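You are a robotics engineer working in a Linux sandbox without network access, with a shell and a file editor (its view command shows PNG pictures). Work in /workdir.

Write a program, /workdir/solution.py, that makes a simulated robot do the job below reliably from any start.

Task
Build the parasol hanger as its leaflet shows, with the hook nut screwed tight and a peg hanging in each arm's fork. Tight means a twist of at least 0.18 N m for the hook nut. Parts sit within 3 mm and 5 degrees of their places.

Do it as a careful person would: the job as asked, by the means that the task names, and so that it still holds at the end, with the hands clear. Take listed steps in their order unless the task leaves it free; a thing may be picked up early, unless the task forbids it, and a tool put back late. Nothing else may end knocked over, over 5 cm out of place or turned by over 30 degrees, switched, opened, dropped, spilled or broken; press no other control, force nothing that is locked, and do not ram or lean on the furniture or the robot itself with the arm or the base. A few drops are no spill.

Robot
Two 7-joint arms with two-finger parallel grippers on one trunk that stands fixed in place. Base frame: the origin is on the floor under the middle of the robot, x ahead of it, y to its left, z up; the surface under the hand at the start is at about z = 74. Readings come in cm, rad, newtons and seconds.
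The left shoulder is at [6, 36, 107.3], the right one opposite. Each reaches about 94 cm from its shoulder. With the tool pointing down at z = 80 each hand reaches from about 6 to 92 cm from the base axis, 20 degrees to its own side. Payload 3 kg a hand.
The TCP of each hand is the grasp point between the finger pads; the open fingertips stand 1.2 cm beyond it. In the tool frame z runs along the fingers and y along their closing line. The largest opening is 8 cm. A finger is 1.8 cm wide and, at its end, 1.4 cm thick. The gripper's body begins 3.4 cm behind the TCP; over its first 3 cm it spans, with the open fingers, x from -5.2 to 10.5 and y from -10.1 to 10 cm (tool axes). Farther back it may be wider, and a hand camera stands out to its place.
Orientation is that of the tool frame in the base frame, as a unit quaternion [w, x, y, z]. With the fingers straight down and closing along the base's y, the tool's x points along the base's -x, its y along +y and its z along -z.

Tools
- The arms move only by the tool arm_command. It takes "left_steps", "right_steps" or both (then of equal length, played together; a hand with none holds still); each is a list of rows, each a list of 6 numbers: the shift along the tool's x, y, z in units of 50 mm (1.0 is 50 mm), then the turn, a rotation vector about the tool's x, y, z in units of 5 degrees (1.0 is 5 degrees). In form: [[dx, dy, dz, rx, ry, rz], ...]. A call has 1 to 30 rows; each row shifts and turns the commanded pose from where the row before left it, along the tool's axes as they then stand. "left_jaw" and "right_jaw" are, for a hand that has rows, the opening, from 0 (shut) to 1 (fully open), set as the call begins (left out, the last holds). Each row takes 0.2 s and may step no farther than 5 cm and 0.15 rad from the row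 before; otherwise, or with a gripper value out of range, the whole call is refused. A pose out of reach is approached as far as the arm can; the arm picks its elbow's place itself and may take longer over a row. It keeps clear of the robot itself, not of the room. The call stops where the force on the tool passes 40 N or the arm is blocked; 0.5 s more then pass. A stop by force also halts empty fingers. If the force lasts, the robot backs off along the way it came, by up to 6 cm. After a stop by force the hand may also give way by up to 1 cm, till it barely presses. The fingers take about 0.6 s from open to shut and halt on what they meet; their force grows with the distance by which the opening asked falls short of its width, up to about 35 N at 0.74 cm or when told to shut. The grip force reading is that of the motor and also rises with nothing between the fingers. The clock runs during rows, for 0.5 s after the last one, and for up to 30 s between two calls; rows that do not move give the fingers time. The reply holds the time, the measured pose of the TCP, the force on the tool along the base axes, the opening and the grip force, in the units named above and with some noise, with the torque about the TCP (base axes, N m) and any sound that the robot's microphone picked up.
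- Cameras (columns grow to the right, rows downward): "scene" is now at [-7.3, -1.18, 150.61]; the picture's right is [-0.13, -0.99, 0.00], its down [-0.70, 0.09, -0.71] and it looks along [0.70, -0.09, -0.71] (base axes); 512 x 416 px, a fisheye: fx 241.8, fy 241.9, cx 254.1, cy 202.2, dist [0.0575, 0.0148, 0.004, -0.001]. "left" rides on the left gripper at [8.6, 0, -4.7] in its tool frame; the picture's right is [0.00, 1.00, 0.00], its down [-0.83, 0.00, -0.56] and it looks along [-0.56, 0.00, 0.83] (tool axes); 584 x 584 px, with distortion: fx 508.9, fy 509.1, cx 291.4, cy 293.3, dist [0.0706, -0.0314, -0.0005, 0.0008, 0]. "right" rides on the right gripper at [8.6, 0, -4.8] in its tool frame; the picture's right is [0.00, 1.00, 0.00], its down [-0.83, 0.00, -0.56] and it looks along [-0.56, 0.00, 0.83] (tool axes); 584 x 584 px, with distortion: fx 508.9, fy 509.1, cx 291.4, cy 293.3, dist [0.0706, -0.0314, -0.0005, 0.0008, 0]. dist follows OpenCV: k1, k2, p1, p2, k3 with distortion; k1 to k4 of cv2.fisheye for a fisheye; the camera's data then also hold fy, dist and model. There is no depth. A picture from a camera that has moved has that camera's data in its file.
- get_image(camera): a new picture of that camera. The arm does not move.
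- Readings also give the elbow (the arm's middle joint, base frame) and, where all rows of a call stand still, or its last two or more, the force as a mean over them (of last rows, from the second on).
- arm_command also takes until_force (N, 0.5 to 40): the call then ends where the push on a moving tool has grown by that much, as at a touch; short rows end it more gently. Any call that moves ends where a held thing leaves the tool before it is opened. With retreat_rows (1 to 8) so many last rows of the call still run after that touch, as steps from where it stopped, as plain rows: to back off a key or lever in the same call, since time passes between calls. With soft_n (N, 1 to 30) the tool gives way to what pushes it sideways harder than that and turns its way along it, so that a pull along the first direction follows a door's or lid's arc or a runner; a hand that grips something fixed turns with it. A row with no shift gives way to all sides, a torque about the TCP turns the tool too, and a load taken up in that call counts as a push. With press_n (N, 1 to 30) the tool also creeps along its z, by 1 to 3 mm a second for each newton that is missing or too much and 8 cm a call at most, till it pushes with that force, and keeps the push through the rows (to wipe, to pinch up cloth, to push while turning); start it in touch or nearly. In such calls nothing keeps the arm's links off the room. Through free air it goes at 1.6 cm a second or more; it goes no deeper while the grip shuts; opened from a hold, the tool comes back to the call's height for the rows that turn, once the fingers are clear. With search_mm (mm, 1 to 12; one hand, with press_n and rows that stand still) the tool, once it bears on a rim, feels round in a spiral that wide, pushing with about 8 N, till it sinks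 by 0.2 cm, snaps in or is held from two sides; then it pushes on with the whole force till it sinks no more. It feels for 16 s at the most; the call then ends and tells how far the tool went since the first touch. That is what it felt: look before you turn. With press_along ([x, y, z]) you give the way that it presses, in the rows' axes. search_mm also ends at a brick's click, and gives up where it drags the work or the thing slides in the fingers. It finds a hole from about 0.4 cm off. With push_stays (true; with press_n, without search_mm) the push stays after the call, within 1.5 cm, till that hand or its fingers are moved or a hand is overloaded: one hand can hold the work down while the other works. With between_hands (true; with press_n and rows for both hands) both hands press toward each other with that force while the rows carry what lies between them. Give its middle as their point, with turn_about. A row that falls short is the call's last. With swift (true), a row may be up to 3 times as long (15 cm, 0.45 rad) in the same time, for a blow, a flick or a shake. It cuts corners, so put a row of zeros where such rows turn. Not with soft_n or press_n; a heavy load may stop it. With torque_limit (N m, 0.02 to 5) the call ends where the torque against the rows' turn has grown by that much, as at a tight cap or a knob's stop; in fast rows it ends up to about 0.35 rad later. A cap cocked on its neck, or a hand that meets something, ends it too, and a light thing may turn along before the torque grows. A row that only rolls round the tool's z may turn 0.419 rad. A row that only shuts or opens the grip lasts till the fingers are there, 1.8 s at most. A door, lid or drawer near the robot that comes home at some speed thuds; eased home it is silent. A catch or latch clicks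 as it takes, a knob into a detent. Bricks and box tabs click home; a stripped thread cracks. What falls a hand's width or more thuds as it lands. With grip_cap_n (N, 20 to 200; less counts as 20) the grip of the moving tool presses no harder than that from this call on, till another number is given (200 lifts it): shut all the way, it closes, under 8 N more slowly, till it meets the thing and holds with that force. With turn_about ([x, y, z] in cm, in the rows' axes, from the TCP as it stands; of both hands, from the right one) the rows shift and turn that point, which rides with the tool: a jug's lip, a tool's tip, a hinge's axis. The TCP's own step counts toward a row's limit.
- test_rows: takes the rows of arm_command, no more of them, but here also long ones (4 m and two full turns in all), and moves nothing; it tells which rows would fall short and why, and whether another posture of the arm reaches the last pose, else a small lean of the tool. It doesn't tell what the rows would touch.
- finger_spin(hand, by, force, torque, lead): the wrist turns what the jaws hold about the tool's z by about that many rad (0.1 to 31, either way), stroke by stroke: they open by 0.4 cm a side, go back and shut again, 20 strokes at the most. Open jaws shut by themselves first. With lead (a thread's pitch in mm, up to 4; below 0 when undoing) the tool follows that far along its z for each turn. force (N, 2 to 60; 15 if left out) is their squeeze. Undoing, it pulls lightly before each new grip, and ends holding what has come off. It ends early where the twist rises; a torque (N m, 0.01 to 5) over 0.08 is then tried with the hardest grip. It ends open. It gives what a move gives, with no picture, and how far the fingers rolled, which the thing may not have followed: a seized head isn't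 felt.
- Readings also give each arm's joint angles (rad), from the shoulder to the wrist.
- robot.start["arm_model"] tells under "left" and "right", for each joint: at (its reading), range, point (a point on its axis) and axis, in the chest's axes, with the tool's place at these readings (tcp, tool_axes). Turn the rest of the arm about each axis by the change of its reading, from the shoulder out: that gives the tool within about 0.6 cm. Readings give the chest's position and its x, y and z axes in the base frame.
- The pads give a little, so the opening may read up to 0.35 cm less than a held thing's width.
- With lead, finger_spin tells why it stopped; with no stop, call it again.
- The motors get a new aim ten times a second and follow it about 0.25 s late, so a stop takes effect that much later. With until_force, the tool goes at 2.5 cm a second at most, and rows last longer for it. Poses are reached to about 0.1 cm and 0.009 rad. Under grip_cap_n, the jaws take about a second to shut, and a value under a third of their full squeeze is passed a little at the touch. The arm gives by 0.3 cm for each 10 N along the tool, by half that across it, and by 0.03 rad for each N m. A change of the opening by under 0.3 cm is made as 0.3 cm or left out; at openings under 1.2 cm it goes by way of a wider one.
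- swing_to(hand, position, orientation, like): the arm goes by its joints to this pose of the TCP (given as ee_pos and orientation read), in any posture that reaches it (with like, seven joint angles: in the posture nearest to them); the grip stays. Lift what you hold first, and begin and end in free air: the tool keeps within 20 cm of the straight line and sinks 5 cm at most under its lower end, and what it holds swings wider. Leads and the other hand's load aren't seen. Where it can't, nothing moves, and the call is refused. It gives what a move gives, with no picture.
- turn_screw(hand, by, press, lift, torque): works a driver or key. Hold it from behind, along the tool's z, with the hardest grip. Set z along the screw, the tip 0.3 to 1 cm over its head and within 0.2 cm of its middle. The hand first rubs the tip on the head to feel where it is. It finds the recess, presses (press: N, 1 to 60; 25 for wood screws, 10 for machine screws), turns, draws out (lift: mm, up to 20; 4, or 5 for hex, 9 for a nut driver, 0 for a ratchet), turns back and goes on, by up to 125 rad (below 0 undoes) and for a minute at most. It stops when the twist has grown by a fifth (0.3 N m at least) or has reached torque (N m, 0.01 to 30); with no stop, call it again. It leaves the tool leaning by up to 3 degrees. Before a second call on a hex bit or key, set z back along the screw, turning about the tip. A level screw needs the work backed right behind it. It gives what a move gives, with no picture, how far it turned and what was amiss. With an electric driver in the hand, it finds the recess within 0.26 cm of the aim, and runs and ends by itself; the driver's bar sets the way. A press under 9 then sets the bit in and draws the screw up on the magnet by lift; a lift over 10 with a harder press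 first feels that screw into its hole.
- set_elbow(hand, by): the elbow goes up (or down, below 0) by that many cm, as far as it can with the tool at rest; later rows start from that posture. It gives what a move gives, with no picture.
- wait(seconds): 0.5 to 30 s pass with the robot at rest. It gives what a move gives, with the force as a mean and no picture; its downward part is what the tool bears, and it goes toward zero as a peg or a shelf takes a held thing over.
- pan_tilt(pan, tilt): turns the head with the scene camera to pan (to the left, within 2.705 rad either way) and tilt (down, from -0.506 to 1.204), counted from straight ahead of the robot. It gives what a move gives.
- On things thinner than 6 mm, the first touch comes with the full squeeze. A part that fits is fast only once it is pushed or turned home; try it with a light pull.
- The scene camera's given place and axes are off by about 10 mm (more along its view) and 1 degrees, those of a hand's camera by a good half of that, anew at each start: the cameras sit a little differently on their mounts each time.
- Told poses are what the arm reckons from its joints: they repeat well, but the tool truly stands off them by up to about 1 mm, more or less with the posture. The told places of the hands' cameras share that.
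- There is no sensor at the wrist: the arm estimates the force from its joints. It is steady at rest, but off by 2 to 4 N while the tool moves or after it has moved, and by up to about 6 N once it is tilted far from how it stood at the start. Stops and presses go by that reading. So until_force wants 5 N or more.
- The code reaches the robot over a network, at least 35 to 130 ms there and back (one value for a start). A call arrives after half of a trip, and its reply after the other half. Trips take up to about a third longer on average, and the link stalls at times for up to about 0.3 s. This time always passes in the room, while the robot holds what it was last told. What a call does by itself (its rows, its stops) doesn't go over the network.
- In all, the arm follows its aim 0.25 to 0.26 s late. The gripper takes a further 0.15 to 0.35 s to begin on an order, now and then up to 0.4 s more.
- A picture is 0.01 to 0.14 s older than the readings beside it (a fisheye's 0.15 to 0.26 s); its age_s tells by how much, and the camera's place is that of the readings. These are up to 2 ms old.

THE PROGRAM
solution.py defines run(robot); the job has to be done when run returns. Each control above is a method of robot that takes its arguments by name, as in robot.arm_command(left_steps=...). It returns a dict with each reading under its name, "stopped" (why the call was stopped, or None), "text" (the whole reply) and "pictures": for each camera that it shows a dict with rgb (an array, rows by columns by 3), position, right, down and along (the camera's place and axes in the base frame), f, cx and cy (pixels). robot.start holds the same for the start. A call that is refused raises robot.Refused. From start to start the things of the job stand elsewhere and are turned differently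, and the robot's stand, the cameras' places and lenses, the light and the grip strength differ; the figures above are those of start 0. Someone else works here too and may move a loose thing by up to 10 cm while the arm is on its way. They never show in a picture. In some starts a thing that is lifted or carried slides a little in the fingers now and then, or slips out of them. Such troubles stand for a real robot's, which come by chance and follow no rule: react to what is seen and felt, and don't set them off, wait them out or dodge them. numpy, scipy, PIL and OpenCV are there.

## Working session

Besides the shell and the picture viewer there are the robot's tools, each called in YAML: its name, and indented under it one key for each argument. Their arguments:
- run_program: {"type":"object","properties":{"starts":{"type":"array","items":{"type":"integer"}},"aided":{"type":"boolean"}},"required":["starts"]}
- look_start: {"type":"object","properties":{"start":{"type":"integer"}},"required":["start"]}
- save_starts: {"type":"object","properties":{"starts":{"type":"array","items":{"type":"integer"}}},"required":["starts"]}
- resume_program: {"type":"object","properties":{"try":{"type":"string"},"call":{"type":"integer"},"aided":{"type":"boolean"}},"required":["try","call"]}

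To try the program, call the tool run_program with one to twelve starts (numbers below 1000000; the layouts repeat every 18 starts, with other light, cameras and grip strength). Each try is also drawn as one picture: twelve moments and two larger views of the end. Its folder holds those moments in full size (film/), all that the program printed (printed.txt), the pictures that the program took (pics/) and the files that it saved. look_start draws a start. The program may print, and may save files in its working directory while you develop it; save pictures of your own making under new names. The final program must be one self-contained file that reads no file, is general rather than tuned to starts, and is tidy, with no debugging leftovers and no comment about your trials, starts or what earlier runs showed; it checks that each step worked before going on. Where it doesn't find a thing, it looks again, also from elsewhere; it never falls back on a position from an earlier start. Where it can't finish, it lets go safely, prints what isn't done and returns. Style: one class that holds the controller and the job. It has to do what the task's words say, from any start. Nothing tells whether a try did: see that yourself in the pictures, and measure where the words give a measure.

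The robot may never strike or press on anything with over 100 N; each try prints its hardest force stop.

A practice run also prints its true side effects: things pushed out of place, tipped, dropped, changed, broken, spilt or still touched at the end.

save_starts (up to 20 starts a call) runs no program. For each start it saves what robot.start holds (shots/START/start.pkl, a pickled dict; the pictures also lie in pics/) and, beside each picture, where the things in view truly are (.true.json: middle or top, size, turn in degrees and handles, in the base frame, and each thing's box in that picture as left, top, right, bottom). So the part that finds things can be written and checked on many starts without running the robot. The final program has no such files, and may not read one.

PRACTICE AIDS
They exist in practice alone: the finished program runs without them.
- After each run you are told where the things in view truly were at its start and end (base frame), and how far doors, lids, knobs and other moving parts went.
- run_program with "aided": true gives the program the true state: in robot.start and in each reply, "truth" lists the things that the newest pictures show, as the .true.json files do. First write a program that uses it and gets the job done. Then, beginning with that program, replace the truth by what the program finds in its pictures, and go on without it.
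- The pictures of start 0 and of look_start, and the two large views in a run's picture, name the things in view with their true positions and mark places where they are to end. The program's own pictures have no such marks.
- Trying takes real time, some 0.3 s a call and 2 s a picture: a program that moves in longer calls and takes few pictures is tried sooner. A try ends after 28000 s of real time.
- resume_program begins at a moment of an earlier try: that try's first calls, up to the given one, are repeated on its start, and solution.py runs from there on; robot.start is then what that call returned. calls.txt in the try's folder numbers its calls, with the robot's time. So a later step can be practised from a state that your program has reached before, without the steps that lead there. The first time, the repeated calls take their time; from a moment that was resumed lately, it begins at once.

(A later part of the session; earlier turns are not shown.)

```bash
cd /workdir; sed -n 1,143p src/60_builder.py; echo ......; sed -n 288,460p src/60_builder.py
```

```text
# ---------------------------------------------------------------- the controller and the job

STEPS = ("post", "hub", "arm", "disc", "nut", "peg")    # the leaflet's order
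SURVEY = ((44, 42, 0), (80, 42, 180), (80, 14, 180), (61, 14, -90), (44, 14, 0))    # x, y to the hand's side, heading
SURVEY_SHIFTS = ((0, 0), (-4, -5), (2, 6), (-9, 2))
SURVEY_HEIGHT = 52
LIFT = [shift(z=3.5), shift(z=7)]
HOVER = shift(z=1)
EXIT_LENGTHS = (1, 2, 4, 6, 8, 10.5, 13, 16, 19, 22.5, 26)
SLANTS = [unit(Z + 0.7 * direction) for direction in level(45)]    # ways out from under something
EMPTY = 0.2    # fingers that shut to less than this hold nothing
NUT_TWIST = 0.45    # N m: well above what counts as tight, and well below what turns the foot
NUT_LEAD = 0.0625    # for each half turn
NUT_LAG = 10    # degrees by which the fingers run ahead of a nut that resists
PEG_TURN = 7    # degrees by which a well hung peg may seem to be turned in a view from afar
SETBACK = 4    # what each earlier failure adds to the cost of a plan
RESCUES = 4    # tries at parts that cannot be lifted out of the hanger's way, before it is built over them
PATIENCE = 30    # rounds of work without a newly seated part before the job is given up


def camera_pose(picture):
    return frame(picture["position"], np.column_stack([picture["right"], picture["down"], picture["along"]]))


def overhead(x, y, z, angle):
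    """The pose of a camera that looks straight down."""
    return frame((x, y, z), turn(Z, angle)[:3, :3] @ np.column_stack([Y, X, -Z]))


def agrees(result, thing):
    """Whether a fit shows a thing about where it is thought to be."""
    return (result.support > thing.kind.proof and apart(result.pose, thing.pose)[0] < 1.5
            and angle_between(result.pose[:3, 2], thing.pose[:3, 2]) < 15)


def refutes(result, thing):
    """Whether a fit shows that a thing is not where the camera would have to see it."""
    return result.count > 100 and result.support < 0.6 * thing.kind.proof


class HangerBuilder:
    """Keeps a model of the table, plans each part's way to its seat and moves the two arms."""

    def __init__(self, robot):
        self.robot = robot
        self.kinds = make_kinds()
        self.things = []
        self.numbers = iter(range(10 ** 6))
        self.goal = np.eye(4)    # the end of the latest route
        self.failed = []    # the ends of the routes after which something went wrong
        self.used_spots = []
        self.missed = []    # where things lay that the fingers missed
        self.surveys = 0
        self.cleared = 0    # the survey after which the way was last cleared
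        self.rescues = 0
        self.bumped = False    # whether a hand has met something since the last survey
        self.table = 74.0
        self.bare = self.off_holders = np.zeros(GROUND.shape[:2])
        start = robot.start
        chest = frame(start["chest position"], np.transpose(start["chest axes"]))
        self.hands = []
        for name, side in (("left", 1), ("right", -1)):
            limb = make_limb(start["arm_model"][name], chest)
            mount = inv(limb.tool) @ camera_pose(start["pictures"][name])
            self.hands.append(Record(name=name, side=side, limb=limb, told=mount, mount=mount, held=None, aim=np.eye(4),
                                     rest=shift(28, 50 * side, 116) @ turn(Y, 180)))
        self.read(start)

    # ------------------------------------------------------------ moving

    def read(self, reply):
        """Takes in the readings, and what stopped the call.

        A hand's aim is its commanded pose, which the hand follows but for a little sticking.
        """
        self.stop = reply.get("stopped") or ""
        for hand in self.hands:
            w, *xyz = reply[hand.name + "_orientation"]
            hand.pose = frame(reply[hand.name + "_ee_pos"], Rotation.from_quat([*xyz, w]).as_matrix())
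            hand.joints = np.array(reply[hand.name + "_joint angles"])
            hand.width = reply[hand.name + "_gripper_width"]
            if self.stop or not close(hand.aim, hand.pose, 2, 8):
                hand.aim = hand.pose
            if hand.held:
                hand.held.pose = hand.pose @ inv(hand.grip.pose)
        for hand in self.hands:
            if hand.held and hand.width < EMPTY:
                thing, hand.held = hand.held, None
                self.lose(thing, f"slipped out of the {hand.name} hand")
            if hand.held and hand.width < hand.grip.width - 0.45:
                hand.grip.width = hand.width
                raise RuntimeError(f"the {hand.held.kind.name} is slipping in the {hand.name} hand")

    def lose(self, thing, how):
        thing.lost = True
        raise RuntimeError(f"the {thing.kind.name} {how}")

    def bump(self, hand, when):
        self.bumped = True
        raise RuntimeError(f"the {hand.name} arm was stopped {when}")

    def follow(self, hand, poses, **options):
        """Goes through tool poses, a row for each, and tells whether the hand got to the last."""
        rows = []
        for pose in poses:
            step = inv(hand.aim) @ pose
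            row = np.round([*(step[:3, 3] / 5), *(np.degrees(rotvec_of(step)) / 5)], 3)
            hand.aim = hand.aim @ shift(*(5 * row[:3])) @ twist(np.radians(5 * row[3:]))
            rows.append(row.tolist())
        self.read(self.robot.arm_command(**{hand.name + "_steps": rows}, **options))
        return not self.stop and close(hand.pose, poses[-1], 0.6, 3)

    def move(self, hand, goal, step=4.0, **options):
        """Goes straight to a tool pose, by rows of about that step, and tells whether the hand got there."""
        distance, angle = apart(hand.aim, goal)
        count = min(int(max(distance / step, angle / 7)) + 1, 30)
        return self.follow(hand, [blend(hand.aim, goal, (k + 1) / count) for k in range(count)], **options)

    def set_jaws(self, hand, opening):
        self.move(hand, hand.aim, **{hand.name + "_jaw": opening / 8})

    def swing(self, hand, joints):
        """Takes an arm's joints straight to those angles.

        The robot finds a way of its own for each call, so the calls are kept short. Rows stand in for
        a call that it refuses.
        """
        count = int(np.max(np.abs(joints - hand.joints) / ([0.8] * 6 + [0.7 if hand.held else 4]))) + 1
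        for line in np.split(np.linspace(hand.joints, joints, 30 * count + 1)[1:], count):
            tools = forward(hand.limb, line)[0]
            *xyz, w = Rotation.from_matrix(tools[-1, :3, :3]).as_quat()
            try:
                reply = self.robot.swing_to(hand=hand.name, position=list(tools[-1, :3, 3]), orientation=[w, *xyz],
                                            like=list(line[-1]))
            except self.robot.Refused:
                arrived = self.follow(hand, tools, until_force=15)
            else:
                hand.aim = tools[-1]
                self.read(reply)
                arrived = not self.stop
            if not arrived:
                self.bump(hand, "on its way")

......
            self.remount(hand, mount, views)
        self.table = state[2]
        return views

    def of_kind(self, name, seated=None):
        return [thing for thing in self.things if thing.kind.name == name and seated in (None, thing.seat is not None)]

    def grounded(self, kind, pose, way=-Z):
        """A measured pose, slid along a way onto the table if it comes nearer to it than any holder would let it."""
        gap = apply(pose, kind.model.corners)[:, 2].min() - self.table
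        return shift(*(-gap * way / min(way[2], -0.5))) @ pose if gap < 0.42 else pose

    def missing(self, kind):
        return kind.count - len(self.of_kind(kind.name))

    def new_thing(self, kind, pose, seat=None):
        return Record(kind=kind, pose=self.grounded(kind, pose), seat=seat, lost=False, misses=0,
                      number=next(self.numbers))

    def seen(self, thing, views, play=180):
        """Whether views show a thing where it is thought to be, turned by less than that play (degrees)."""
        results = (self.measure(thing, view, (0.4, 0.4, 0.4, 2, 2, 4))
                   for view in best_views(views, apply(thing.pose, thing.kind.model.middle), 4))
        return any(result.count > 30 and agrees(result, thing) and apart(result.pose, thing.pose)[1] < play
                   for result in results)

    def find_foot(self, foot, views):
        """Follows the foot, with all that stands on it, to where views show it."""
        for pose in search(views, foot.kind, foot.kind.rests, 1, self.table, []):
            self.put(foot, min((pose @ turn(Z, angle) for angle in (0, 90, 180, 270)),
                               key=lambda twin: apart(twin, foot.pose)[1]))
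            foot.lost = False

    def check_hanger(self, views):
        """Marks as lost the parts that have left their seats, and no others."""
        for name in STEPS:
            for thing in self.of_kind(name, True):
                thing.lost = (thing.seat.parent.lost
                              or (thing.lost or name in ("arm", "peg")) and not self.seen(thing, views))

    def take_stock(self, views):
        """Checks the hanger against views of the table and finds all loose things anew.

        A part that is missed in its seat stays on the list until it turns up elsewhere. It counts as
        lost, but for every third time: what is nowhere else may be in its seat after all.
        """
        self.things = [thing for thing in self.things if thing.seat or thing.kind.name not in STEPS]
        for foot in self.of_kind("foot"):
            self.find_foot(foot, views)
        self.check_hanger(views)
        missed = [thing for thing in self.things if thing.lost]
        self.things = [thing for thing in self.things if not thing.lost]
        for kind in self.kinds.values():
            for rests in (kind.rests, kind.fallen):
                count = self.missing(kind)
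                if count and kind.name == "leaflet":
                    poses = [find_leaflet(views, kind.model, self.table)]
                else:
                    poses = search(views, kind, rests, count, self.table, self.things) if count and rests else []
                self.things += [self.new_thing(kind, pose) for pose in poses if pose is not None]
        self.bare = bare_ground(views, self.table, self.things)
        self.off_holders = holder_distance(self.bare, self.table, self.things)
        for thing in missed:
            if self.missing(thing.kind):
                self.things.append(thing)
                thing.misses += 1
                thing.lost = thing.misses % 3 > 0
        for name in self.wanting()[:1]:
            self.find_strays(self.kinds[name], views)

    def find_strays(self, kind, views):
        """Looks harder for missing parts: in the free seats, into which they may have fallen, then by fainter signs."""
        for seat in self.seats(kind):
            thing = self.new_thing(kind, seat.parent.pose @ seat.offset, seat)
            free = all(seat.key != other.seat.key for other in self.of_kind(kind.name, True))
            if self.missing(kind) and free and self.seen(thing, views, 20):
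                self.things.append(thing)
        if self.missing(kind) and not self.of_kind(kind.name, False):
            poses = search(views, kind, kind.rests + kind.fallen, 1, self.table, self.things, 0.6)
            self.things += [self.new_thing(kind, pose) for pose in poses]

    def models(self, without):
        return [(thing.kind.model, thing.pose) for thing in self.things if thing is not without and not thing.lost]

    def put(self, thing, pose):
        """Notes a thing's new pose, and those of the parts that sit in it."""
        thing.pose = pose
        for part in self.things:
            if part.seat and part.seat.parent is thing:
                self.put(part, pose @ part.seat.offset)

    def measure(self, thing, view, spread, twins=()):
        """Fits a thing in a view, from where it is thought to be and from look-alike poses."""
        model, others = thing.kind.model, self.models(thing)
        expected = fit([view], model, thing.pose, spread, others, reach=14)
        expected.merit += 0.6
        best = best_of([expected] + [fit([view], model, guess, spread, others) for twin in [np.eye(4), *twins]
                                     for guess in alignments(view, model, thing.pose @ twin, others, 1.5)])
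        if best.support > 1.3 * thing.kind.proof:
            return best
        guesses = [best.pose] + [thing.pose @ turn(Z, angle) for angle in thing.kind.spins]
        return best_of([best] + [fit([view], model, guess, spread, others, reach=14) for guess in guesses])

    def measure_lying(self, thing, view):
        """Fits a thing that is about to be lifted: freely, and also held level, for a dim face can feign a tilt."""
        kind, others = thing.kind, self.models(thing)
        free = self.measure(thing, view, kind.spread, kind.twins)
        return best_of([free] + [fit([view], kind.model, levelled(kind, pose), (1, 1, 0.5, 0.5, 0.5, 10), others, 14)
                                 for pose in (thing.pose, free.pose)])

    def measure_offered(self, giver, view):
        """Fits the thing that the other hand holds out, which may have swung in its fingers."""
        twins = [giver.grip.pose @ turn(Y, angle) @ inv(giver.grip.pose) for angle in (-45, -30, -15, 15, 30, 45)]
        return self.measure(giver.held, view, giver.held.kind.spread, twins)

    def measure_parent(self, parent, view, spread):
        """Fits a part of the hanger. An arm is kept level, as the disc holds it, for its fork can feign a tilt."""
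        if parent.kind.name == "arm":
            parent.pose, spread = levelled(parent.kind, parent.pose), (*spread[:3], 0.3, 0.3, spread[5])
        return self.measure(parent, view, spread)

    def track(self, parent, view):
        """Follows a part of the hanger as it gives a little, in a view that may hide much of it."""
        result = self.measure_parent(parent, view, (0.3, 0.3, 0.1, 1, 1, 2))
        if refutes(result, parent):
            self.lose(parent, "is not where it was")
        if result.count > 60 and result.support > parent.kind.proof and close(result.pose, parent.pose, 0.6, 5):
            self.put(parent, result.pose)

    def measure_load(self, hand, view):
        """Finds how the held thing lies between the fingers, where it may have slid, swung or rolled.

        Returns the fit that it goes by, which is that of the expected pose where no other one convinces.
        """
        thing, grip, others = hand.held, hand.grip, self.models(hand.held)

        def fits(guesses):
            return [fit([view], thing.kind.model, guess, (0.3, 0.07, 0.3, 1, 6, 2), others, 18, hand.pose,
                        grip.pose[:3, 3]) for guess in guesses]

        def swung(angles):
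            return [hand.pose @ shift(dx, 0, dz) @ turn(Y, sign * angle) @ inv(grip.pose)
                    for (dx, dz), angle, sign in product(((0, 0), (-0.5, 0.3), (0.5, 0.3)), angles, (1, -1))
                    if angle or sign > 0]

        expected, *results = fits(swung((0, 6, 14, 24, 36)) + [hand.pose @ inv(grip.entry)])
        least = thing.kind.proof if expected.count >= 100 else 0.7
        if expected.count >= 100 and all(result.support < 1.3 * least or result.count < 100
                                         for result in [expected, *results]):
            far = fits(swung((48, 60, 72, 84)) + [thing.pose @ turn(Z, angle) for angle in (-40, -25, -12, 12, 25, 40)])
            results += [result for result in far if result.support > expected.support + 0.15]
        least = min(least, expected.support + 0.15) if refutes(expected, thing) else least
        results = [result for result in [expected, *results] if result.count >= 100 and result.support > least]
        if not results:
            return expected
        best = best_of(results)
        thing.pose, grip.pose = best.pose, inv(best.pose) @ hand.pose
        return best

    # ------------------------------------------------------------ planning

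    def loose(self):
        return [thing for thing in self.things if thing.kind.name in STEPS and thing.seat is None]

    def seats(self, kind):
        """The free seats of a kind, each once for every pose in which the part may sit there."""
        taken = [thing.seat.key for thing in self.of_kind(kind.name, True)]
        return [Record(parent=parent, key=(parent.number, index), offset=offset, aside=kind.aside, cost=0.0,
                       axis=parent.pose[:3, 3], home=False, tries=0,
                       way=[offsets[0] @ step @ inv(offsets[0]) for step in kind.way])
                for parent in self.of_kind(kind.parent) for index, offsets in enumerate(kind.seats)
                if (parent.number, index) not in taken for offset in offsets]
```

```bash
cd /workdir; sed -n 650,1047p src/60_builder.py
```

```text
    # ------------------------------------------------------------ handling

    def grasp(self, hand, thing, grip, offset):
        """Measures a thing, which may be in the other hand, from an offset before it, goes in and takes hold."""
        kind, giver = thing.kind, self.other(hand)
        self.set_jaws(hand, grip.opening)
        self.travel(hand, offset @ thing.pose @ grip.entry)
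        view = self.look(hand)
        result = self.measure_offered(giver, view) if giver.held else self.measure_lying(thing, view)
        if result.support < kind.proof * (0.5 if giver.held and close(result.pose, thing.pose, 1, 10) else 1):
            self.lose(thing, "is not where it was")
        planned = thing.pose @ grip.entry
        thing.pose = self.grounded(kind, result.pose, unit(apply(result.pose, kind.model.middle) - view.camera[:3, 3]))
        if giver.held:
            giver.grip.pose = inv(thing.pose) @ giver.pose
        goal = thing.pose @ grip.entry
        if (not close(planned, goal, 1.5, 10)
                or tool_room(self.surroundings(hand, thing, HOLDER_BASE), goal, grip.opening) < -0.3):
            raise RuntimeError(f"the {kind.name} needs another grip than was planned")
        self.move(hand, blend(goal, offset @ goal, 0.6))
        self.move(hand, goal, 0.5, until_force=8)
        if close(hand.pose, goal, 0.4, 3):
            self.set_jaws(hand, 0)
            if not self.stop and -0.42 < hand.width - grip.width < 0.32:
                hand.held, hand.grip, thing.lost = thing, Record(**vars(grip)), False
                return
            self.set_jaws(hand, grip.opening)
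        self.move(hand, offset @ goal, 2.5)
        self.missed.append(thing.pose)
        self.lose(thing, "was missed by the fingers")

    def release(self, hand, offset):
        hand.held = None
        self.set_jaws(hand, hand.grip.opening)
        self.move(hand, offset @ hand.aim, 2.5)

    def fetch(self, plan, seats):
        """Lifts a thing as planned and returns the hand that is to take it to one of the seats."""
        self.park(self.other(plan.hand))
        self.grasp(plan.hand, plan.thing, plan.grip, LIFT[-1])
        self.move(plan.hand, LIFT[-1] @ plan.hand.aim, 1.5)
        return self.hand_over(plan.hand, seats) if plan.passing else plan.hand

    def hand_over(self, hand, seats):
        """Passes the held thing to the other hand, in a grip that suits one of the seats."""
        thing, other = hand.held, self.other(hand)
        for _ in range(4):
            plan = hand.held and self.passing_plan([Record(thing=thing, hand=hand, grip=hand.grip, cost=0)], seats)
            if not plan:
                break
            taker = plan.passing
            self.park(other)
            self.travel(hand, taker.meeting @ hand.grip.pose)
            self.measure_load(hand, self.look(hand))
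            if close(thing.pose, taker.meeting, 1, 6):
                self.attempt(self.grasp, other, thing, taker.grip, shift(*(-7 * (thing.pose @ taker.grip.pose)[:3, 2])))
            if other.held:
                self.release(hand, shift(*(-7 * hand.pose[:3, 2])))
                self.park(hand)
                return other
        raise RuntimeError(f"the {thing.kind.name} cannot be passed to the other hand")

    def line_up(self, hand, seats):
        """Brings the held part before one of the seats, measures the two there and returns that seat."""
        thing = hand.held
        for _ in range(3):
            costs = self.placing(thing, hand, hand.grip, seats)
            if not np.isfinite(costs.min()):
                break
            seat = seats[costs.argmin()]
            self.travel(hand, self.stations(seat, hand.grip)[-1])
            view = self.look(hand)
            load = self.measure_load(hand, view)
            if seat.parent.kind:
                if refutes(load, thing):
                    break
                result = self.measure_parent(seat.parent, view, (0.5, 0.5, 0.2, 1.5, 1.5, 3))
                if result.support < seat.parent.kind.proof:
                    self.lose(seat.parent, "is not where it was")
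                self.put(seat.parent, result.pose)
                seat.axis = result.pose[:3, 3]
            if close(hand.pose, self.stations(seat, hand.grip)[-1], *((0.8, 5) if seat.key else (1.5, 10))):
                return seat
        raise RuntimeError(f"the {thing.kind.name} is held so that it cannot be put in")

    def misplacement(self, thing, seat):
        """How far a part's nose lies off a seat, sideways and upward, and by how many degrees the part is turned."""
        home = seat.parent.pose @ seat.offset
        offset = apply(thing.pose, thing.kind.nose) - apply(home, thing.kind.nose)
        return norm(offset[:2]), offset[2], apart(thing.pose, home)[1]

    def caught(self, hand, seat):
        """Whether a new picture shows the held part's nose inside a seat."""
        view = self.look(hand)
        load = self.measure_load(hand, view)
        self.track(seat.parent, view)
        limits = (0.5, seat.way[0][2, 3] + 0.35, 9)
        return not refutes(load, hand.held) and np.all(np.less(self.misplacement(hand.held, seat), limits))

    def feel(self, hand):
        """Feels for the opening under the held part, and pushes the part into it."""
        self.follow(hand, [hand.aim] * 3, press_n=12, search_mm=4, press_along=(-hand.aim[2, :3]).tolist())
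        hand.aim = hand.pose

    def insert(self, hand, seats):
        """Puts the held part into one of the seats; where it snags, draws it back and aims a little the other way."""
        thing = hand.held
        for _ in range(4):
            seat = self.line_up(hand, seats)
            _, *way = self.stations(seat, hand.grip)
            for station in way[-2::-1]:
                if not self.move(hand, station, 0.4, until_force=8):
                    break
            caught = self.caught(hand, seat)
            if not caught and thing.kind.name not in ("arm", "peg"):    # these would swing round in the fingers
                self.feel(hand)
                caught = self.caught(hand, seat)
            if caught:
                thing.seat = seat
                return self.finish(hand)
            miss = apply(inv(seat.parent.pose) @ thing.pose, thing.kind.nose) - apply(seat.offset, thing.kind.nose)
            seat.way = seat.way[:1] + [shift(*np.clip(-0.3 * miss[:2], -0.1, 0.1)) @ offset for offset in seat.way[1:]]
            for station in way[1:]:
                self.move(hand, station, 0.5)
        raise RuntimeError(f"the {thing.kind.name} does not go in")

    def push_home(self, hand):
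        """Takes the held part the rest of the way into its seat."""
        thing, seat = hand.held, hand.held.seat
        if thing.kind.name == "peg":
            self.move(hand, self.stations(seat, hand.grip)[1], 0.2, until_force=8)
        self.move(hand, shift(z=-self.misplacement(thing, seat)[1] - thing.kind.push) @ hand.pose, 0.25, until_force=8)
        if thing.kind.name != "peg" and self.misplacement(thing, seat)[1] > 0.3:
            self.feel(hand)

    def tighten(self, hand):
        """Screws the held nut down, half a turn at a stroke, until its twist stops the hand twice running."""
        nut, seat = hand.held, hand.held.seat
        self.move(hand, shift(z=-0.2) @ hand.aim, 0.1, until_force=7)
        hand.held, hand.grip.opening = None, 5.2
        start, axis, stops = hand.aim, nut.pose[:3, 3], 0

        def turned():
            return (heading(start[:3, 1]) - heading(hand.pose[:3, 1]) + 90) % 360 - 90

        def arc(last):
            angles = np.linspace(turned(), last, int(abs(last - turned()) / (2 if stops else 6.1)) + 2)[1:31]
            return [shift(z=-NUT_LEAD * angle / 180) @ turn(Z, -angle, axis) @ start for angle in angles]

        for _ in range(20):
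            begun = turned()
            self.follow(hand, arc(180), torque_limit=NUT_TWIST)
            stops = stops + 1 if "torque" in self.stop else 0
            reached = turned() - NUT_LAG * (stops > 0)
            seat.offset = seat.offset @ turn(Z, begun - reached)
            nut.pose = seat.parent.pose @ seat.offset
            self.set_jaws(hand, hand.grip.opening)
            if stops == 2:
                return
            if not stops:
                start = shift(*(seat.axis - start[:3, 3])[:2], -NUT_LEAD) @ turn(Z, 180 - reached, start[:3, 3]) @ start
                reached, axis = 0, seat.axis
            back = arc(reached)
            self.follow(hand, back)
            if not close(hand.pose, back[-1], 0.2, 2):
                hand.aim = hand.pose
                self.move(hand, back[-1])
            self.set_jaws(hand, 0)
            if abs(hand.width - hand.grip.width) > 0.4:
                break
        self.release(hand, LIFT[-1])
        raise RuntimeError("the nut does not come tight")

    def finish(self, hand):
        """Drives the held part, which has entered its seat, home, lets go of it and checks how it sits."""
        thing, seat = hand.held, hand.held.seat
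        if thing.kind.name == "nut":
            self.tighten(hand)
        else:
            self.push_home(hand)
        self.release(hand, shift(z=5))
        view = self.look(hand)
        self.track(seat.parent, view)
        self.confirm(thing, view)
        sideways, upward, angle = self.misplacement(thing, seat)
        seat.home = max(sideways, upward) < thing.kind.play[0] and angle < thing.kind.play[1]
        if thing.kind.name == "nut":
            seat.offset = shift(*seat.offset[:3, 3]) @ turn(Z, heading((inv(seat.parent.pose) @ thing.pose)[:3, 0]))

    def confirm(self, thing, view):
        """Checks that a part which the hand has just left has stayed."""
        result = self.measure(thing, view, (0.3, 0.3, 0.3, 3, 3, 8))
        if not agrees(result, thing):
            self.lose(thing, "did not stay where it was put")
        self.put(thing, self.grounded(thing.kind, result.pose))

    def set_down(self, hand, spots):
        """Lowers the held thing onto one of the spots, lets go of it and checks that it stays."""
        thing, seat = hand.held, self.line_up(hand, spots)
        home = self.stations(seat, hand.grip)[0]
        self.move(hand, shift(z=1.5) @ home, 0.5, until_force=8)
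        self.move(hand, shift(z=-0.1) @ home, 0.15, until_force=6)
        self.release(hand, LIFT[-1])
        self.used_spots.append((thing.number, seat.parent.pose[:2, 3]))
        self.confirm(thing, self.look(hand))

    def put_aside(self, hand):
        """Sets the held thing down on a bare spot: upright if it can, else lying, else just as it is held."""
        thing, grip = hand.held, hand.grip
        if thing.seat:
            return self.release(hand, shift(z=5))
        self.park(self.other(hand))
        hanging = turn(Y, 180) @ inv(grip.pose)
        choices = [(np.eye(4), 0)] + [(way.pose, 0) for way in thing.kind.rests + thing.kind.fallen]
        for pose, height in choices + [(hanging, max(apply(hanging, thing.kind.model.corners)[:, 2].min() + 1.4, 0))]:
            spots = self.spots(thing, pose, height)
            if spots and np.isfinite(self.placing(thing, hand, grip, spots).min()):
                return self.set_down(hand, spots)
        raise RuntimeError(f"there is no place to put the {thing.kind.name} down")

    def let_go(self, hand):
        """Lowers the held thing where it is until it touches, and lets go of it."""
        height = apply(hand.held.pose, hand.held.kind.model.corners)[:, 2].min() - self.table
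        self.move(hand, shift(z=-height) @ hand.aim, 0.5, until_force=6)
        self.release(hand, LIFT[-1])

    def drag(self, thing):
        """Slides a thing into the open under the shut fingertips, and tells whether there was a way to."""
        plan = self.dragging_plan(thing)
        if plan:
            touch, slide = plan
            self.park(self.other(touch.hand))
            self.set_jaws(touch.hand, 0)
            self.travel(touch.hand, HOVER @ touch.tool)
            thing.lost = True
            self.move(touch.hand, shift(z=-0.7) @ touch.tool, 0.1, until_force=6)
            self.move(touch.hand, shift(*slide) @ touch.hand.aim, 0.5, until_force=15)
            self.move(touch.hand, HOVER @ HOVER @ touch.hand.aim, 1)
            self.park(touch.hand)
        return bool(plan)

    # ------------------------------------------------------------ the job

    def restage(self, picks):
        """Moves a thing by one of the picks to a bare spot, upright if it can, and tells whether it did."""
        if not picks:
            return False
        thing, grip = picks[0].thing, picks[0].grip
        for attitude in (np.eye(4), thing.pose, thing.pose @ grip.entry @ inv(grip.pose)):
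            spots = self.spots(thing, attitude)
            plan = self.direct_plan(picks, spots) or self.passing_plan(picks, spots)
            if plan:
                self.set_down(self.fetch(plan, spots), spots)
                return True
        return False

    def make_room(self, things):
        """Moves one of some things to a bare spot, or else a loose neighbour, and tells whether it did."""
        wanted = cKDTree(np.vstack([apply(thing.pose, thing.kind.model.skin) for thing in things]))
        gaps = [(wanted.query(apply(thing.pose, thing.kind.model.skin))[0].min(), thing) for thing in self.loose()
                if thing.kind.name != "post" or things[0] is thing]
        return any(self.restage(self.carrying_picks(thing))
                   for gap, thing in sorted(gaps, key=lambda pair: pair[0]) if gap < 10)

    def clear_way(self):
        """Moves aside the parts that the growing hanger would trap, and returns those that it could not lift."""
        waiting, left = [thing for thing in self.loose() if self.trapped(thing)], []
        for _ in range(len(waiting) + 3):
            options = [picks for picks in map(self.carrying_picks, waiting) if picks]
            if options:
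                picks = min(options, key=lambda picks: picks[0].cost)
                waiting = [thing for thing in waiting if thing is not picks[0].thing]
                if not self.restage(picks):
                    left.append(picks[0].thing)
            elif not waiting or not self.make_room(waiting):
                break
        return left + waiting

    def rescue(self, thing):
        """Drags a part into the open before the hanger traps it; where it cannot, has the part looked for anew."""
        self.rescues += 1
        if not self.drag(thing):
            self.lose(thing, "cannot be got out of the hanger's way")

    def add(self, name):
        """Puts in one more part of a kind, or moves it or a neighbour so that this can be done."""
        kind, things = self.kinds[name], self.of_kind(name, False)
        seats = self.seats(kind)
        for seat in seats:
            seat.cost = sum(max(25 - apart(seat.parent.pose @ seat.offset, thing.pose)[0], 0) for thing in things) / 10
        plan = self.direct_plan([pick for thing in things for pick in self.picks(thing, kind.grips)], seats)
        for thing in things:
            if not plan and (thing.pose[2, 2] < 0.8 or name == "post"):
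                plan = self.passing_plan(self.carrying_picks(thing), seats)
        if plan:
            self.insert(self.fetch(plan, seats), seats)
        elif not self.make_room(things) and not any(map(self.drag, things)):
            self.failed = []
            self.lose(things[0], "cannot be taken where it seems to lie")

    def advance(self, name):
        """Goes on with one of the leaflet's steps, once no loose part is in the growing hanger's way."""
        if name in ("post", "hub") or name == "arm" and self.cleared < self.surveys:
            left = self.clear_way()
            if left and name != "post" and self.rescues < RESCUES:
                return self.rescue(left[self.rescues % len(left)])
            self.cleared = self.surveys
        self.add(name)

    def settle(self, thing):
        """Takes hold again of a part that is in its seat but not home."""
        thing.seat.tries += 1
        plan = self.direct_plan(self.picks(thing, thing.kind.grips), [thing.seat])
        if not plan:
            raise RuntimeError(f"the {thing.kind.name} cannot be taken hold of again")
        self.park(self.other(plan.hand))
        self.grasp(plan.hand, thing, plan.grip, LIFT[-1])
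        self.finish(plan.hand)

    def wanting(self):
        """The kinds of parts that are not all in yet, in the leaflet's order."""
        return [name for name in STEPS if len(self.of_kind(name, True)) < self.kinds[name].count]

    def proud(self):
        """The parts that are in their seats but not home, and worth another try."""
        return [thing for thing in self.things if thing.seat and not thing.seat.home and thing.seat.tries < 2]

    def check_turn(self, peg, views):
        """Notes a hanging peg as not home if its two clearest views agree that it has turned about its stem."""
        home, twins = peg.seat.parent.pose @ peg.seat.offset, [turn(Z, angle) for angle in (-60, -30, 30, 60)]
        results = sorted((self.measure(peg, view, (0.4, 0.4, 0.4, 2, 2, 15), twins)
                          for view in best_views(views, peg.pose[:3, 3], 4)), key=lambda result: -result.merit)[:2]
        turns = [heading((inv(home) @ result.pose)[:3, 0]) for result in results if agrees(result, peg)]
        if len(turns) == 2 and (min(turns) > PEG_TURN or max(turns) < -PEG_TURN):
            peg.pose, peg.seat.home = results[0].pose, False

    def inspect(self):
        """Looks the finished hanger over and tells whether nothing is left to do."""
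        x, y, _ = self.of_kind("foot")[0].pose[:3, 3]
        views = [view for hand in self.hands for dx in (-9, 9)
                 for view in self.look_down(hand, x + dx, y + 9 * hand.side, [0, 90 * hand.side, 180])]
        for peg in self.of_kind("peg"):
            self.check_turn(peg, views)
        self.check_hanger(views)
        return not any(thing.lost for thing in self.things) and not self.proud()

    def work(self):
        """Does what is most urgent and tells whether the job is done."""
        self.read(self.robot.wait(seconds=0.5))
        wanting, proud, laden = self.wanting(), self.proud(), [hand for hand in self.hands if hand.held]
        awkward = [thing for thing in self.loose() if sum(apart(thing.pose, pose)[0] < 3 for pose in self.missed) > 2]
        if laden:
            self.put_aside(laden[0])
        elif not self.of_kind("foot"):
            self.take_stock(self.calibrate())
        elif self.bumped or any(thing.lost for thing in self.things):
            self.take_stock(self.survey())
        elif proud:
            self.settle(proud[0])
        elif awkward:
            self.missed = []
            self.drag(awkward[0])
        elif not wanting:
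            return self.inspect()
        elif not self.of_kind(wanting[0], False):
            self.take_stock(self.survey())
        else:
            self.advance(wanting[0])
        return False

    def attempt(self, action, *arguments):
        """Returns what an action returns; a mishap is reported and noted, so that the next plan differs."""
        try:
            return action(*arguments)
        except (RuntimeError, ValueError, self.robot.Refused) as mishap:
            print(f"Mishap: {mishap}")
            self.failed.append(self.goal)

    def build(self):
        """Works until the hanger is built or no headway is made, and leaves the hands empty and clear."""
        most, idle = 0, 0
        while idle < PATIENCE and not self.attempt(self.work):
            seated = sum(thing.seat is not None for thing in self.things)
            most, idle = max(most, seated), 0 if seated > most else idle + 1
        for hand, action in product(self.hands, (self.put_aside, self.put_aside, self.let_go)):
            if hand.held:
                self.attempt(action, hand)
        for hand in self.hands:
            self.attempt(self.park, hand)
        for name in STEPS:
            home = sum(thing.seat.home and not thing.lost for thing in self.of_kind(name, True))
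            if home < self.kinds[name].count:
                print(f"Not done: {home} of {self.kinds[name].count} of the part '{name}' known to be home")


def run(robot):
    HangerBuilder(robot).build()
```

save_starts:
  starts: [224,229]

```text
shots/224: start.pkl, pics/000_scene.true.json, pics/000_right.true.json, pics/000_left.true.json
shots/229: start.pkl, pics/000_scene.true.json, pics/000_right.true.json, pics/000_left.true.json
```

```bash
cd /workdir; sed -n 460,510p src/60_builder.py; sed -n 585,602p src/60_builder.py; ls runs/038_start224/pics/*.png | wc -l; grep -n -i "torque_limit\|torque" runs/038_start224/calls.txt | tail -4 | cut -c1-260; head -c 600 runs/038_start224/calls.txt; grep -n "def fit" -A48 src/30_vision.py; grep -n "def best_views" -A12 src/*.py
```

```text
    def spots(self, thing, attitude, height=0.0):
        """Seats on the bare table for a thing in that attitude: near the hanger, but out of everything's way."""
        axis = self.of_kind("foot")[0].pose[:2, 3]
        model, points = thing.kind.model, self.scene([thing]).tree.data
        corners = apply(attitude, model.corners)
        centred = shift(*-apply(attitude, model.middle)[:2], height - corners[:, 2].min()) @ attitude
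        regions = cv2.connectedComponents(np.uint8(self.bare > 1.5))[1]
        clear = np.minimum(self.bare * (regions == regions[cells_under(axis[None])]), distance_map(points))
        clear *= np.all([GROUND[..., 0] > 23]
                        + [norm(GROUND - hand.rest[:2, 3], axis=2) > 24 for hand in self.hands], axis=0)
        elbow_room = distance_map(points[(points[:, 2] > self.table + 4) | (np.ptp(corners[:, 2]) > 4)])
        options = []
        for cell, angle in product(GROUND[::9, ::9][clear[::9, ::9] > 3], range(0, 360, 45)):
            skin = apply(shift(*cell) @ turn(Z, angle) @ centred, model.skin[::5])
            if clear[cells_under(skin)].min() > 3 and norm(skin[:, :2] - axis, axis=1).min() > 23:
                cost = norm(cell - (axis[0] - 18, axis[1])) / 10 + max(12 - elbow_room[cells_under(skin)].min(), 0) / 2
                cost += sum(norm(cell - spot) < 8 for number, spot in self.used_spots if number == thing.number)
                options.append(Record(parent=Record(kind=None, pose=shift(*cell, self.table)), key=None,
                                      offset=turn(Z, angle) @ centred, way=LIFT, aside=0, cost=cost))
        return sorted(options, key=lambda option: option.cost)[:160:3]

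    def stations(self, seat, grip):
        """The tool's poses at a seat and along its way."""
        poses = [seat.parent.pose @ offset @ seat.offset @ grip.pose for offset in [np.eye(4), *seat.way]]
        return poses + [shift(*(-seat.aside * unit(poses[-1][:2, 0]))) @ poses[-1]] if seat.aside else poses

    def setbacks(self, tool):
        """What it costs to try again from a tool pose with the fingers as they stood when something went wrong."""
        return SETBACK * sum(apart(tool, other)[0] < 1.5 and abs(tool[:3, 1] @ other[:3, 1]) > 0.94
                             for other in self.failed)

    def picks(self, thing, grips, extra=(), without=(), holder=HOLDER_HEIGHT):
        """The hands and grips that can lift a thing past everything and the extra points, cheapest first."""
        if covered(thing, [other for other in self.loose() if other is not thing]):
            return []
        scene, skin = self.scene([thing, *without], extra, holder), thing.kind.model.skin[::3]
        least = min(scene.tree.query(apply(thing.pose, skin))[0].min() - 0.15, 0.3)
        grips = [grip for grip in grips if self.setbacks(LIFT[-1] @ thing.pose @ grip.entry) < 3 * SETBACK]
        grips = [grip for grip in grips if tool_room(scene, thing.pose @ grip.entry, grip.opening) > 0
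                 and least < scene.tree.query(apply(thing.pose @ grip.entry @ inv(grip.pose), skin),
                                              distance_upper_bound=1)[0].min()]
        ways = [backed_off([offset @ thing.pose @ grip.entry for offset in [np.eye(4), *LIFT]]) for grip in grips]
        doubts = [self.setbacks(way[-3]) + 2 * SETBACK * meets_holder(scene, way[0], grip.opening)
                  for grip, way in zip(grips, ways)]
        picks = [Record(thing=thing, hand=hand, grip=grip, doubt=doubt, cost=grip.cost + doubt + cost, passing=None)
                 for hand in self.hands if grips
                 for grip, doubt, cost in zip(grips, doubts,
                                              way_costs(scene, hand.limb, ways, [grip.opening for grip in grips]))]
        return sorted((pick for pick in picks if np.isfinite(pick.cost)), key=lambda pick: pick.cost)

                if other.kind is thing.kind and norm(other.pose[:2, 3] - pose[:2, 3]) > distance]
        picks = self.picks(thing, thing.kind.grips if thing.pose[2, 2] > 0.8 else carrying_grips(thing), ghosts, gone)
        return not picks or picks[0].cost > (8 if thing.kind.name == "peg" else 3.5)

    def placing(self, thing, hand, grip, seats):
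        """The costs of the seats for a thing that is held in this way."""
        ways = [backed_off(self.stations(seat, grip)) for seat in seats]
        if thing.kind.name == "nut" and seats[0].key:
            ways = [[turn(Z, -angle, seat.parent.pose[:3, 3]) @ way[0]
                     for angle in (90, 140, 190, 140, 90, 45, 0, -10)] + way
                    for seat, way in zip(seats, ways)]
        costs = [seat.cost + self.setbacks(way[-3]) for seat, way in zip(seats, ways)]
        if thing.kind.name == "peg" and seats[0].key:    # from over its arm, the camera sees too little of a peg
            costs = [cost + 2 * (angle_between(way[0][:2, 0], seat.parent.pose[:2, 0]) > 165)
                     for cost, seat, way in zip(costs, seats, ways)]
        return costs + way_costs(self.scene([thing]), hand.limb, ways, [grip.opening] * len(ways))

    def direct_plan(self, picks, seats):
172
1 1.7 s wait
2 2.5 s arm_command
3 3.4 s arm_command
4 4.9 s swing_to
5 6.6 s swing_to
6 8.0 s swing_to
7 9.4 s swing_to
8 10.5 s wait
9 10.6 s get_image
10 13.6 s swing_to
11 16.5 s swing_to
12 17.6 s wait
13 17.7 s get_image
14 19.5 s swing_to
15 20.6 s wait
16 20.7 s get_image
17 22.7 s swing_to
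18 24.6 s swing_to
19 25.7 s wait
20 25.8 s get_image
21 28.6 s swing_to
22 29.7 s wait
23 29.8 s get_image
24 31.7 s swing_to
25 33.6 s swing_to
26 35.5 s swing_to
27 37.1 s swing_to
28 38.1 s wait
29 38.3 s get_image
30 41.3 s swing_to
31 44.2 s swing_to
32 45.3 s wait
33 45.4 s get_image
34 47.4 122:def fit(views, model, guess, spread, others=(), reach=10, axes=None, pivot=None, spacing=3.0):
123-    """Lays a model onto the edges in views.
124-
125-    spread holds how far the guess may be off: three shifts (cm) of the pivot and three turns
126-    (degrees), along axes (the base's if left out). Returns the pose, the share of the outline that
127-    the pictures support, the number of outline points, a merit made of both by which to rank fits,
128-    and the covariance in the terms of spread.
129-    """
130-    axes = np.eye(3) if axes is None else axes[:3, :3]
131-    centre = apply(guess, model.middle if pivot is None else pivot)
132-    prior = np.diag(1 / np.r_[spread[:3], np.radians(spread[3:])] ** 2)
133-    state, pose, normal_matrix = np.zeros(6), guess, prior
134-    widths = [w for w in (24, 14, 8, 4.5) if w < reach] + [2.5, 1.5]
135-    for width in [reach] + widths + [None]:
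136-        seen = []
137-        for view in views:
138-            line = outline(view, model, pose, others, spacing * (1 if (width or 0) < 5 else 1.7))
139-            if line is not None:
140-                seen.append((view, line, *edge_peaks(view, line, max(width or 0, 2.5), model.tint)))
141-        if not seen:
142-            return Record(pose=guess, support=0.0, count=0, merit=-9.0, covariance=inv(prior))
143-        if width is None:
144-            break
145-        for _ in range(4):
146-            normal_matrix, gradient = prior.copy(), -prior @ state
147-            for view, line, offsets, merit in seen:
148-                points = apply(pose, line.point)
149-                pixels, depths = project(view, points)
150-                at = np.sum((pixels - line.pixel) * line.normal, axis=1)[:, None]
151-                chance = merit * np.exp(-0.5 * ((offsets - at) / (0.45 * width)) ** 2)
152-                total = chance.sum(axis=1)
153-                error = np.sum(chance * (offsets - at), axis=1) / (total + 1e-9)
154-                weight = total / (total + 0.25) / max(1.0, 0.35 * width) ** 2 * min(1, 80 / len(total))
155-                flat = apply(inv(view.camera), points)[:, :2] / depths[:, None]
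156-                pull = np.column_stack([line.normal, -np.sum(line.normal * flat, axis=1)])
157-                pull = pull @ view.camera[:3, :3].T * (view.lens[0, 0] / depths[:, None])
158-                jacobian = np.hstack([pull @ axes, np.cross(points - centre - axes @ state[:3], pull) @ axes])
159-                normal_matrix += jacobian.T @ (weight[:, None] * jacobian)
160-                gradient += jacobian.T @ (weight * error)
161-            state += np.linalg.solve(normal_matrix, gradient)
162-            pose = shift(*(axes @ state[:3])) @ twist(axes @ state[3:], centre) @ guess
163-    hits = np.concatenate([(merit * (np.abs(offsets) < 1.1)).max(axis=1) for _, _, offsets, merit in seen])
164-    return Record(pose=pose, support=hits.mean(), count=len(hits), merit=(hits.mean() - 0.25) * np.sqrt(len(hits)),
165-                  covariance=inv(normal_matrix))
166-
167-
168-def best_of(results):
169-    return max(results, key=lambda result: result.merit)
170-
src/35_search.py:54:def best_views(views, point, count):
src/35_search.py-55-    """The views that have a point nearest to their middle."""
src/35_search.py-56-    offsets = [angle_between(point - view.camera[:3, 3], view.camera[:3, 2]) for view in views]
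src/35_search.py-57-    return [views[i] for i in np.argsort(offsets)[:count] if offsets[i] < 40]
src/35_search.py-58-
src/35_search.py-59-
src/35_search.py-60-def search(views, kind, rests, count, table, known, rigour=1.0):
src/35_search.py-61-    """The poses of up to count things of a kind that rest in those ways, besides the known things.
src/35_search.py-62-
src/35_search.py-63-    rigour is the share of the kind's usual proof that is asked for.
src/35_search.py-64-    """
src/35_search.py-65-    others = [(thing.kind.model, thing.pose) for thing in known]
src/35_search.py-66-    alike = [pair for pair, thing in zip(others, known)
```

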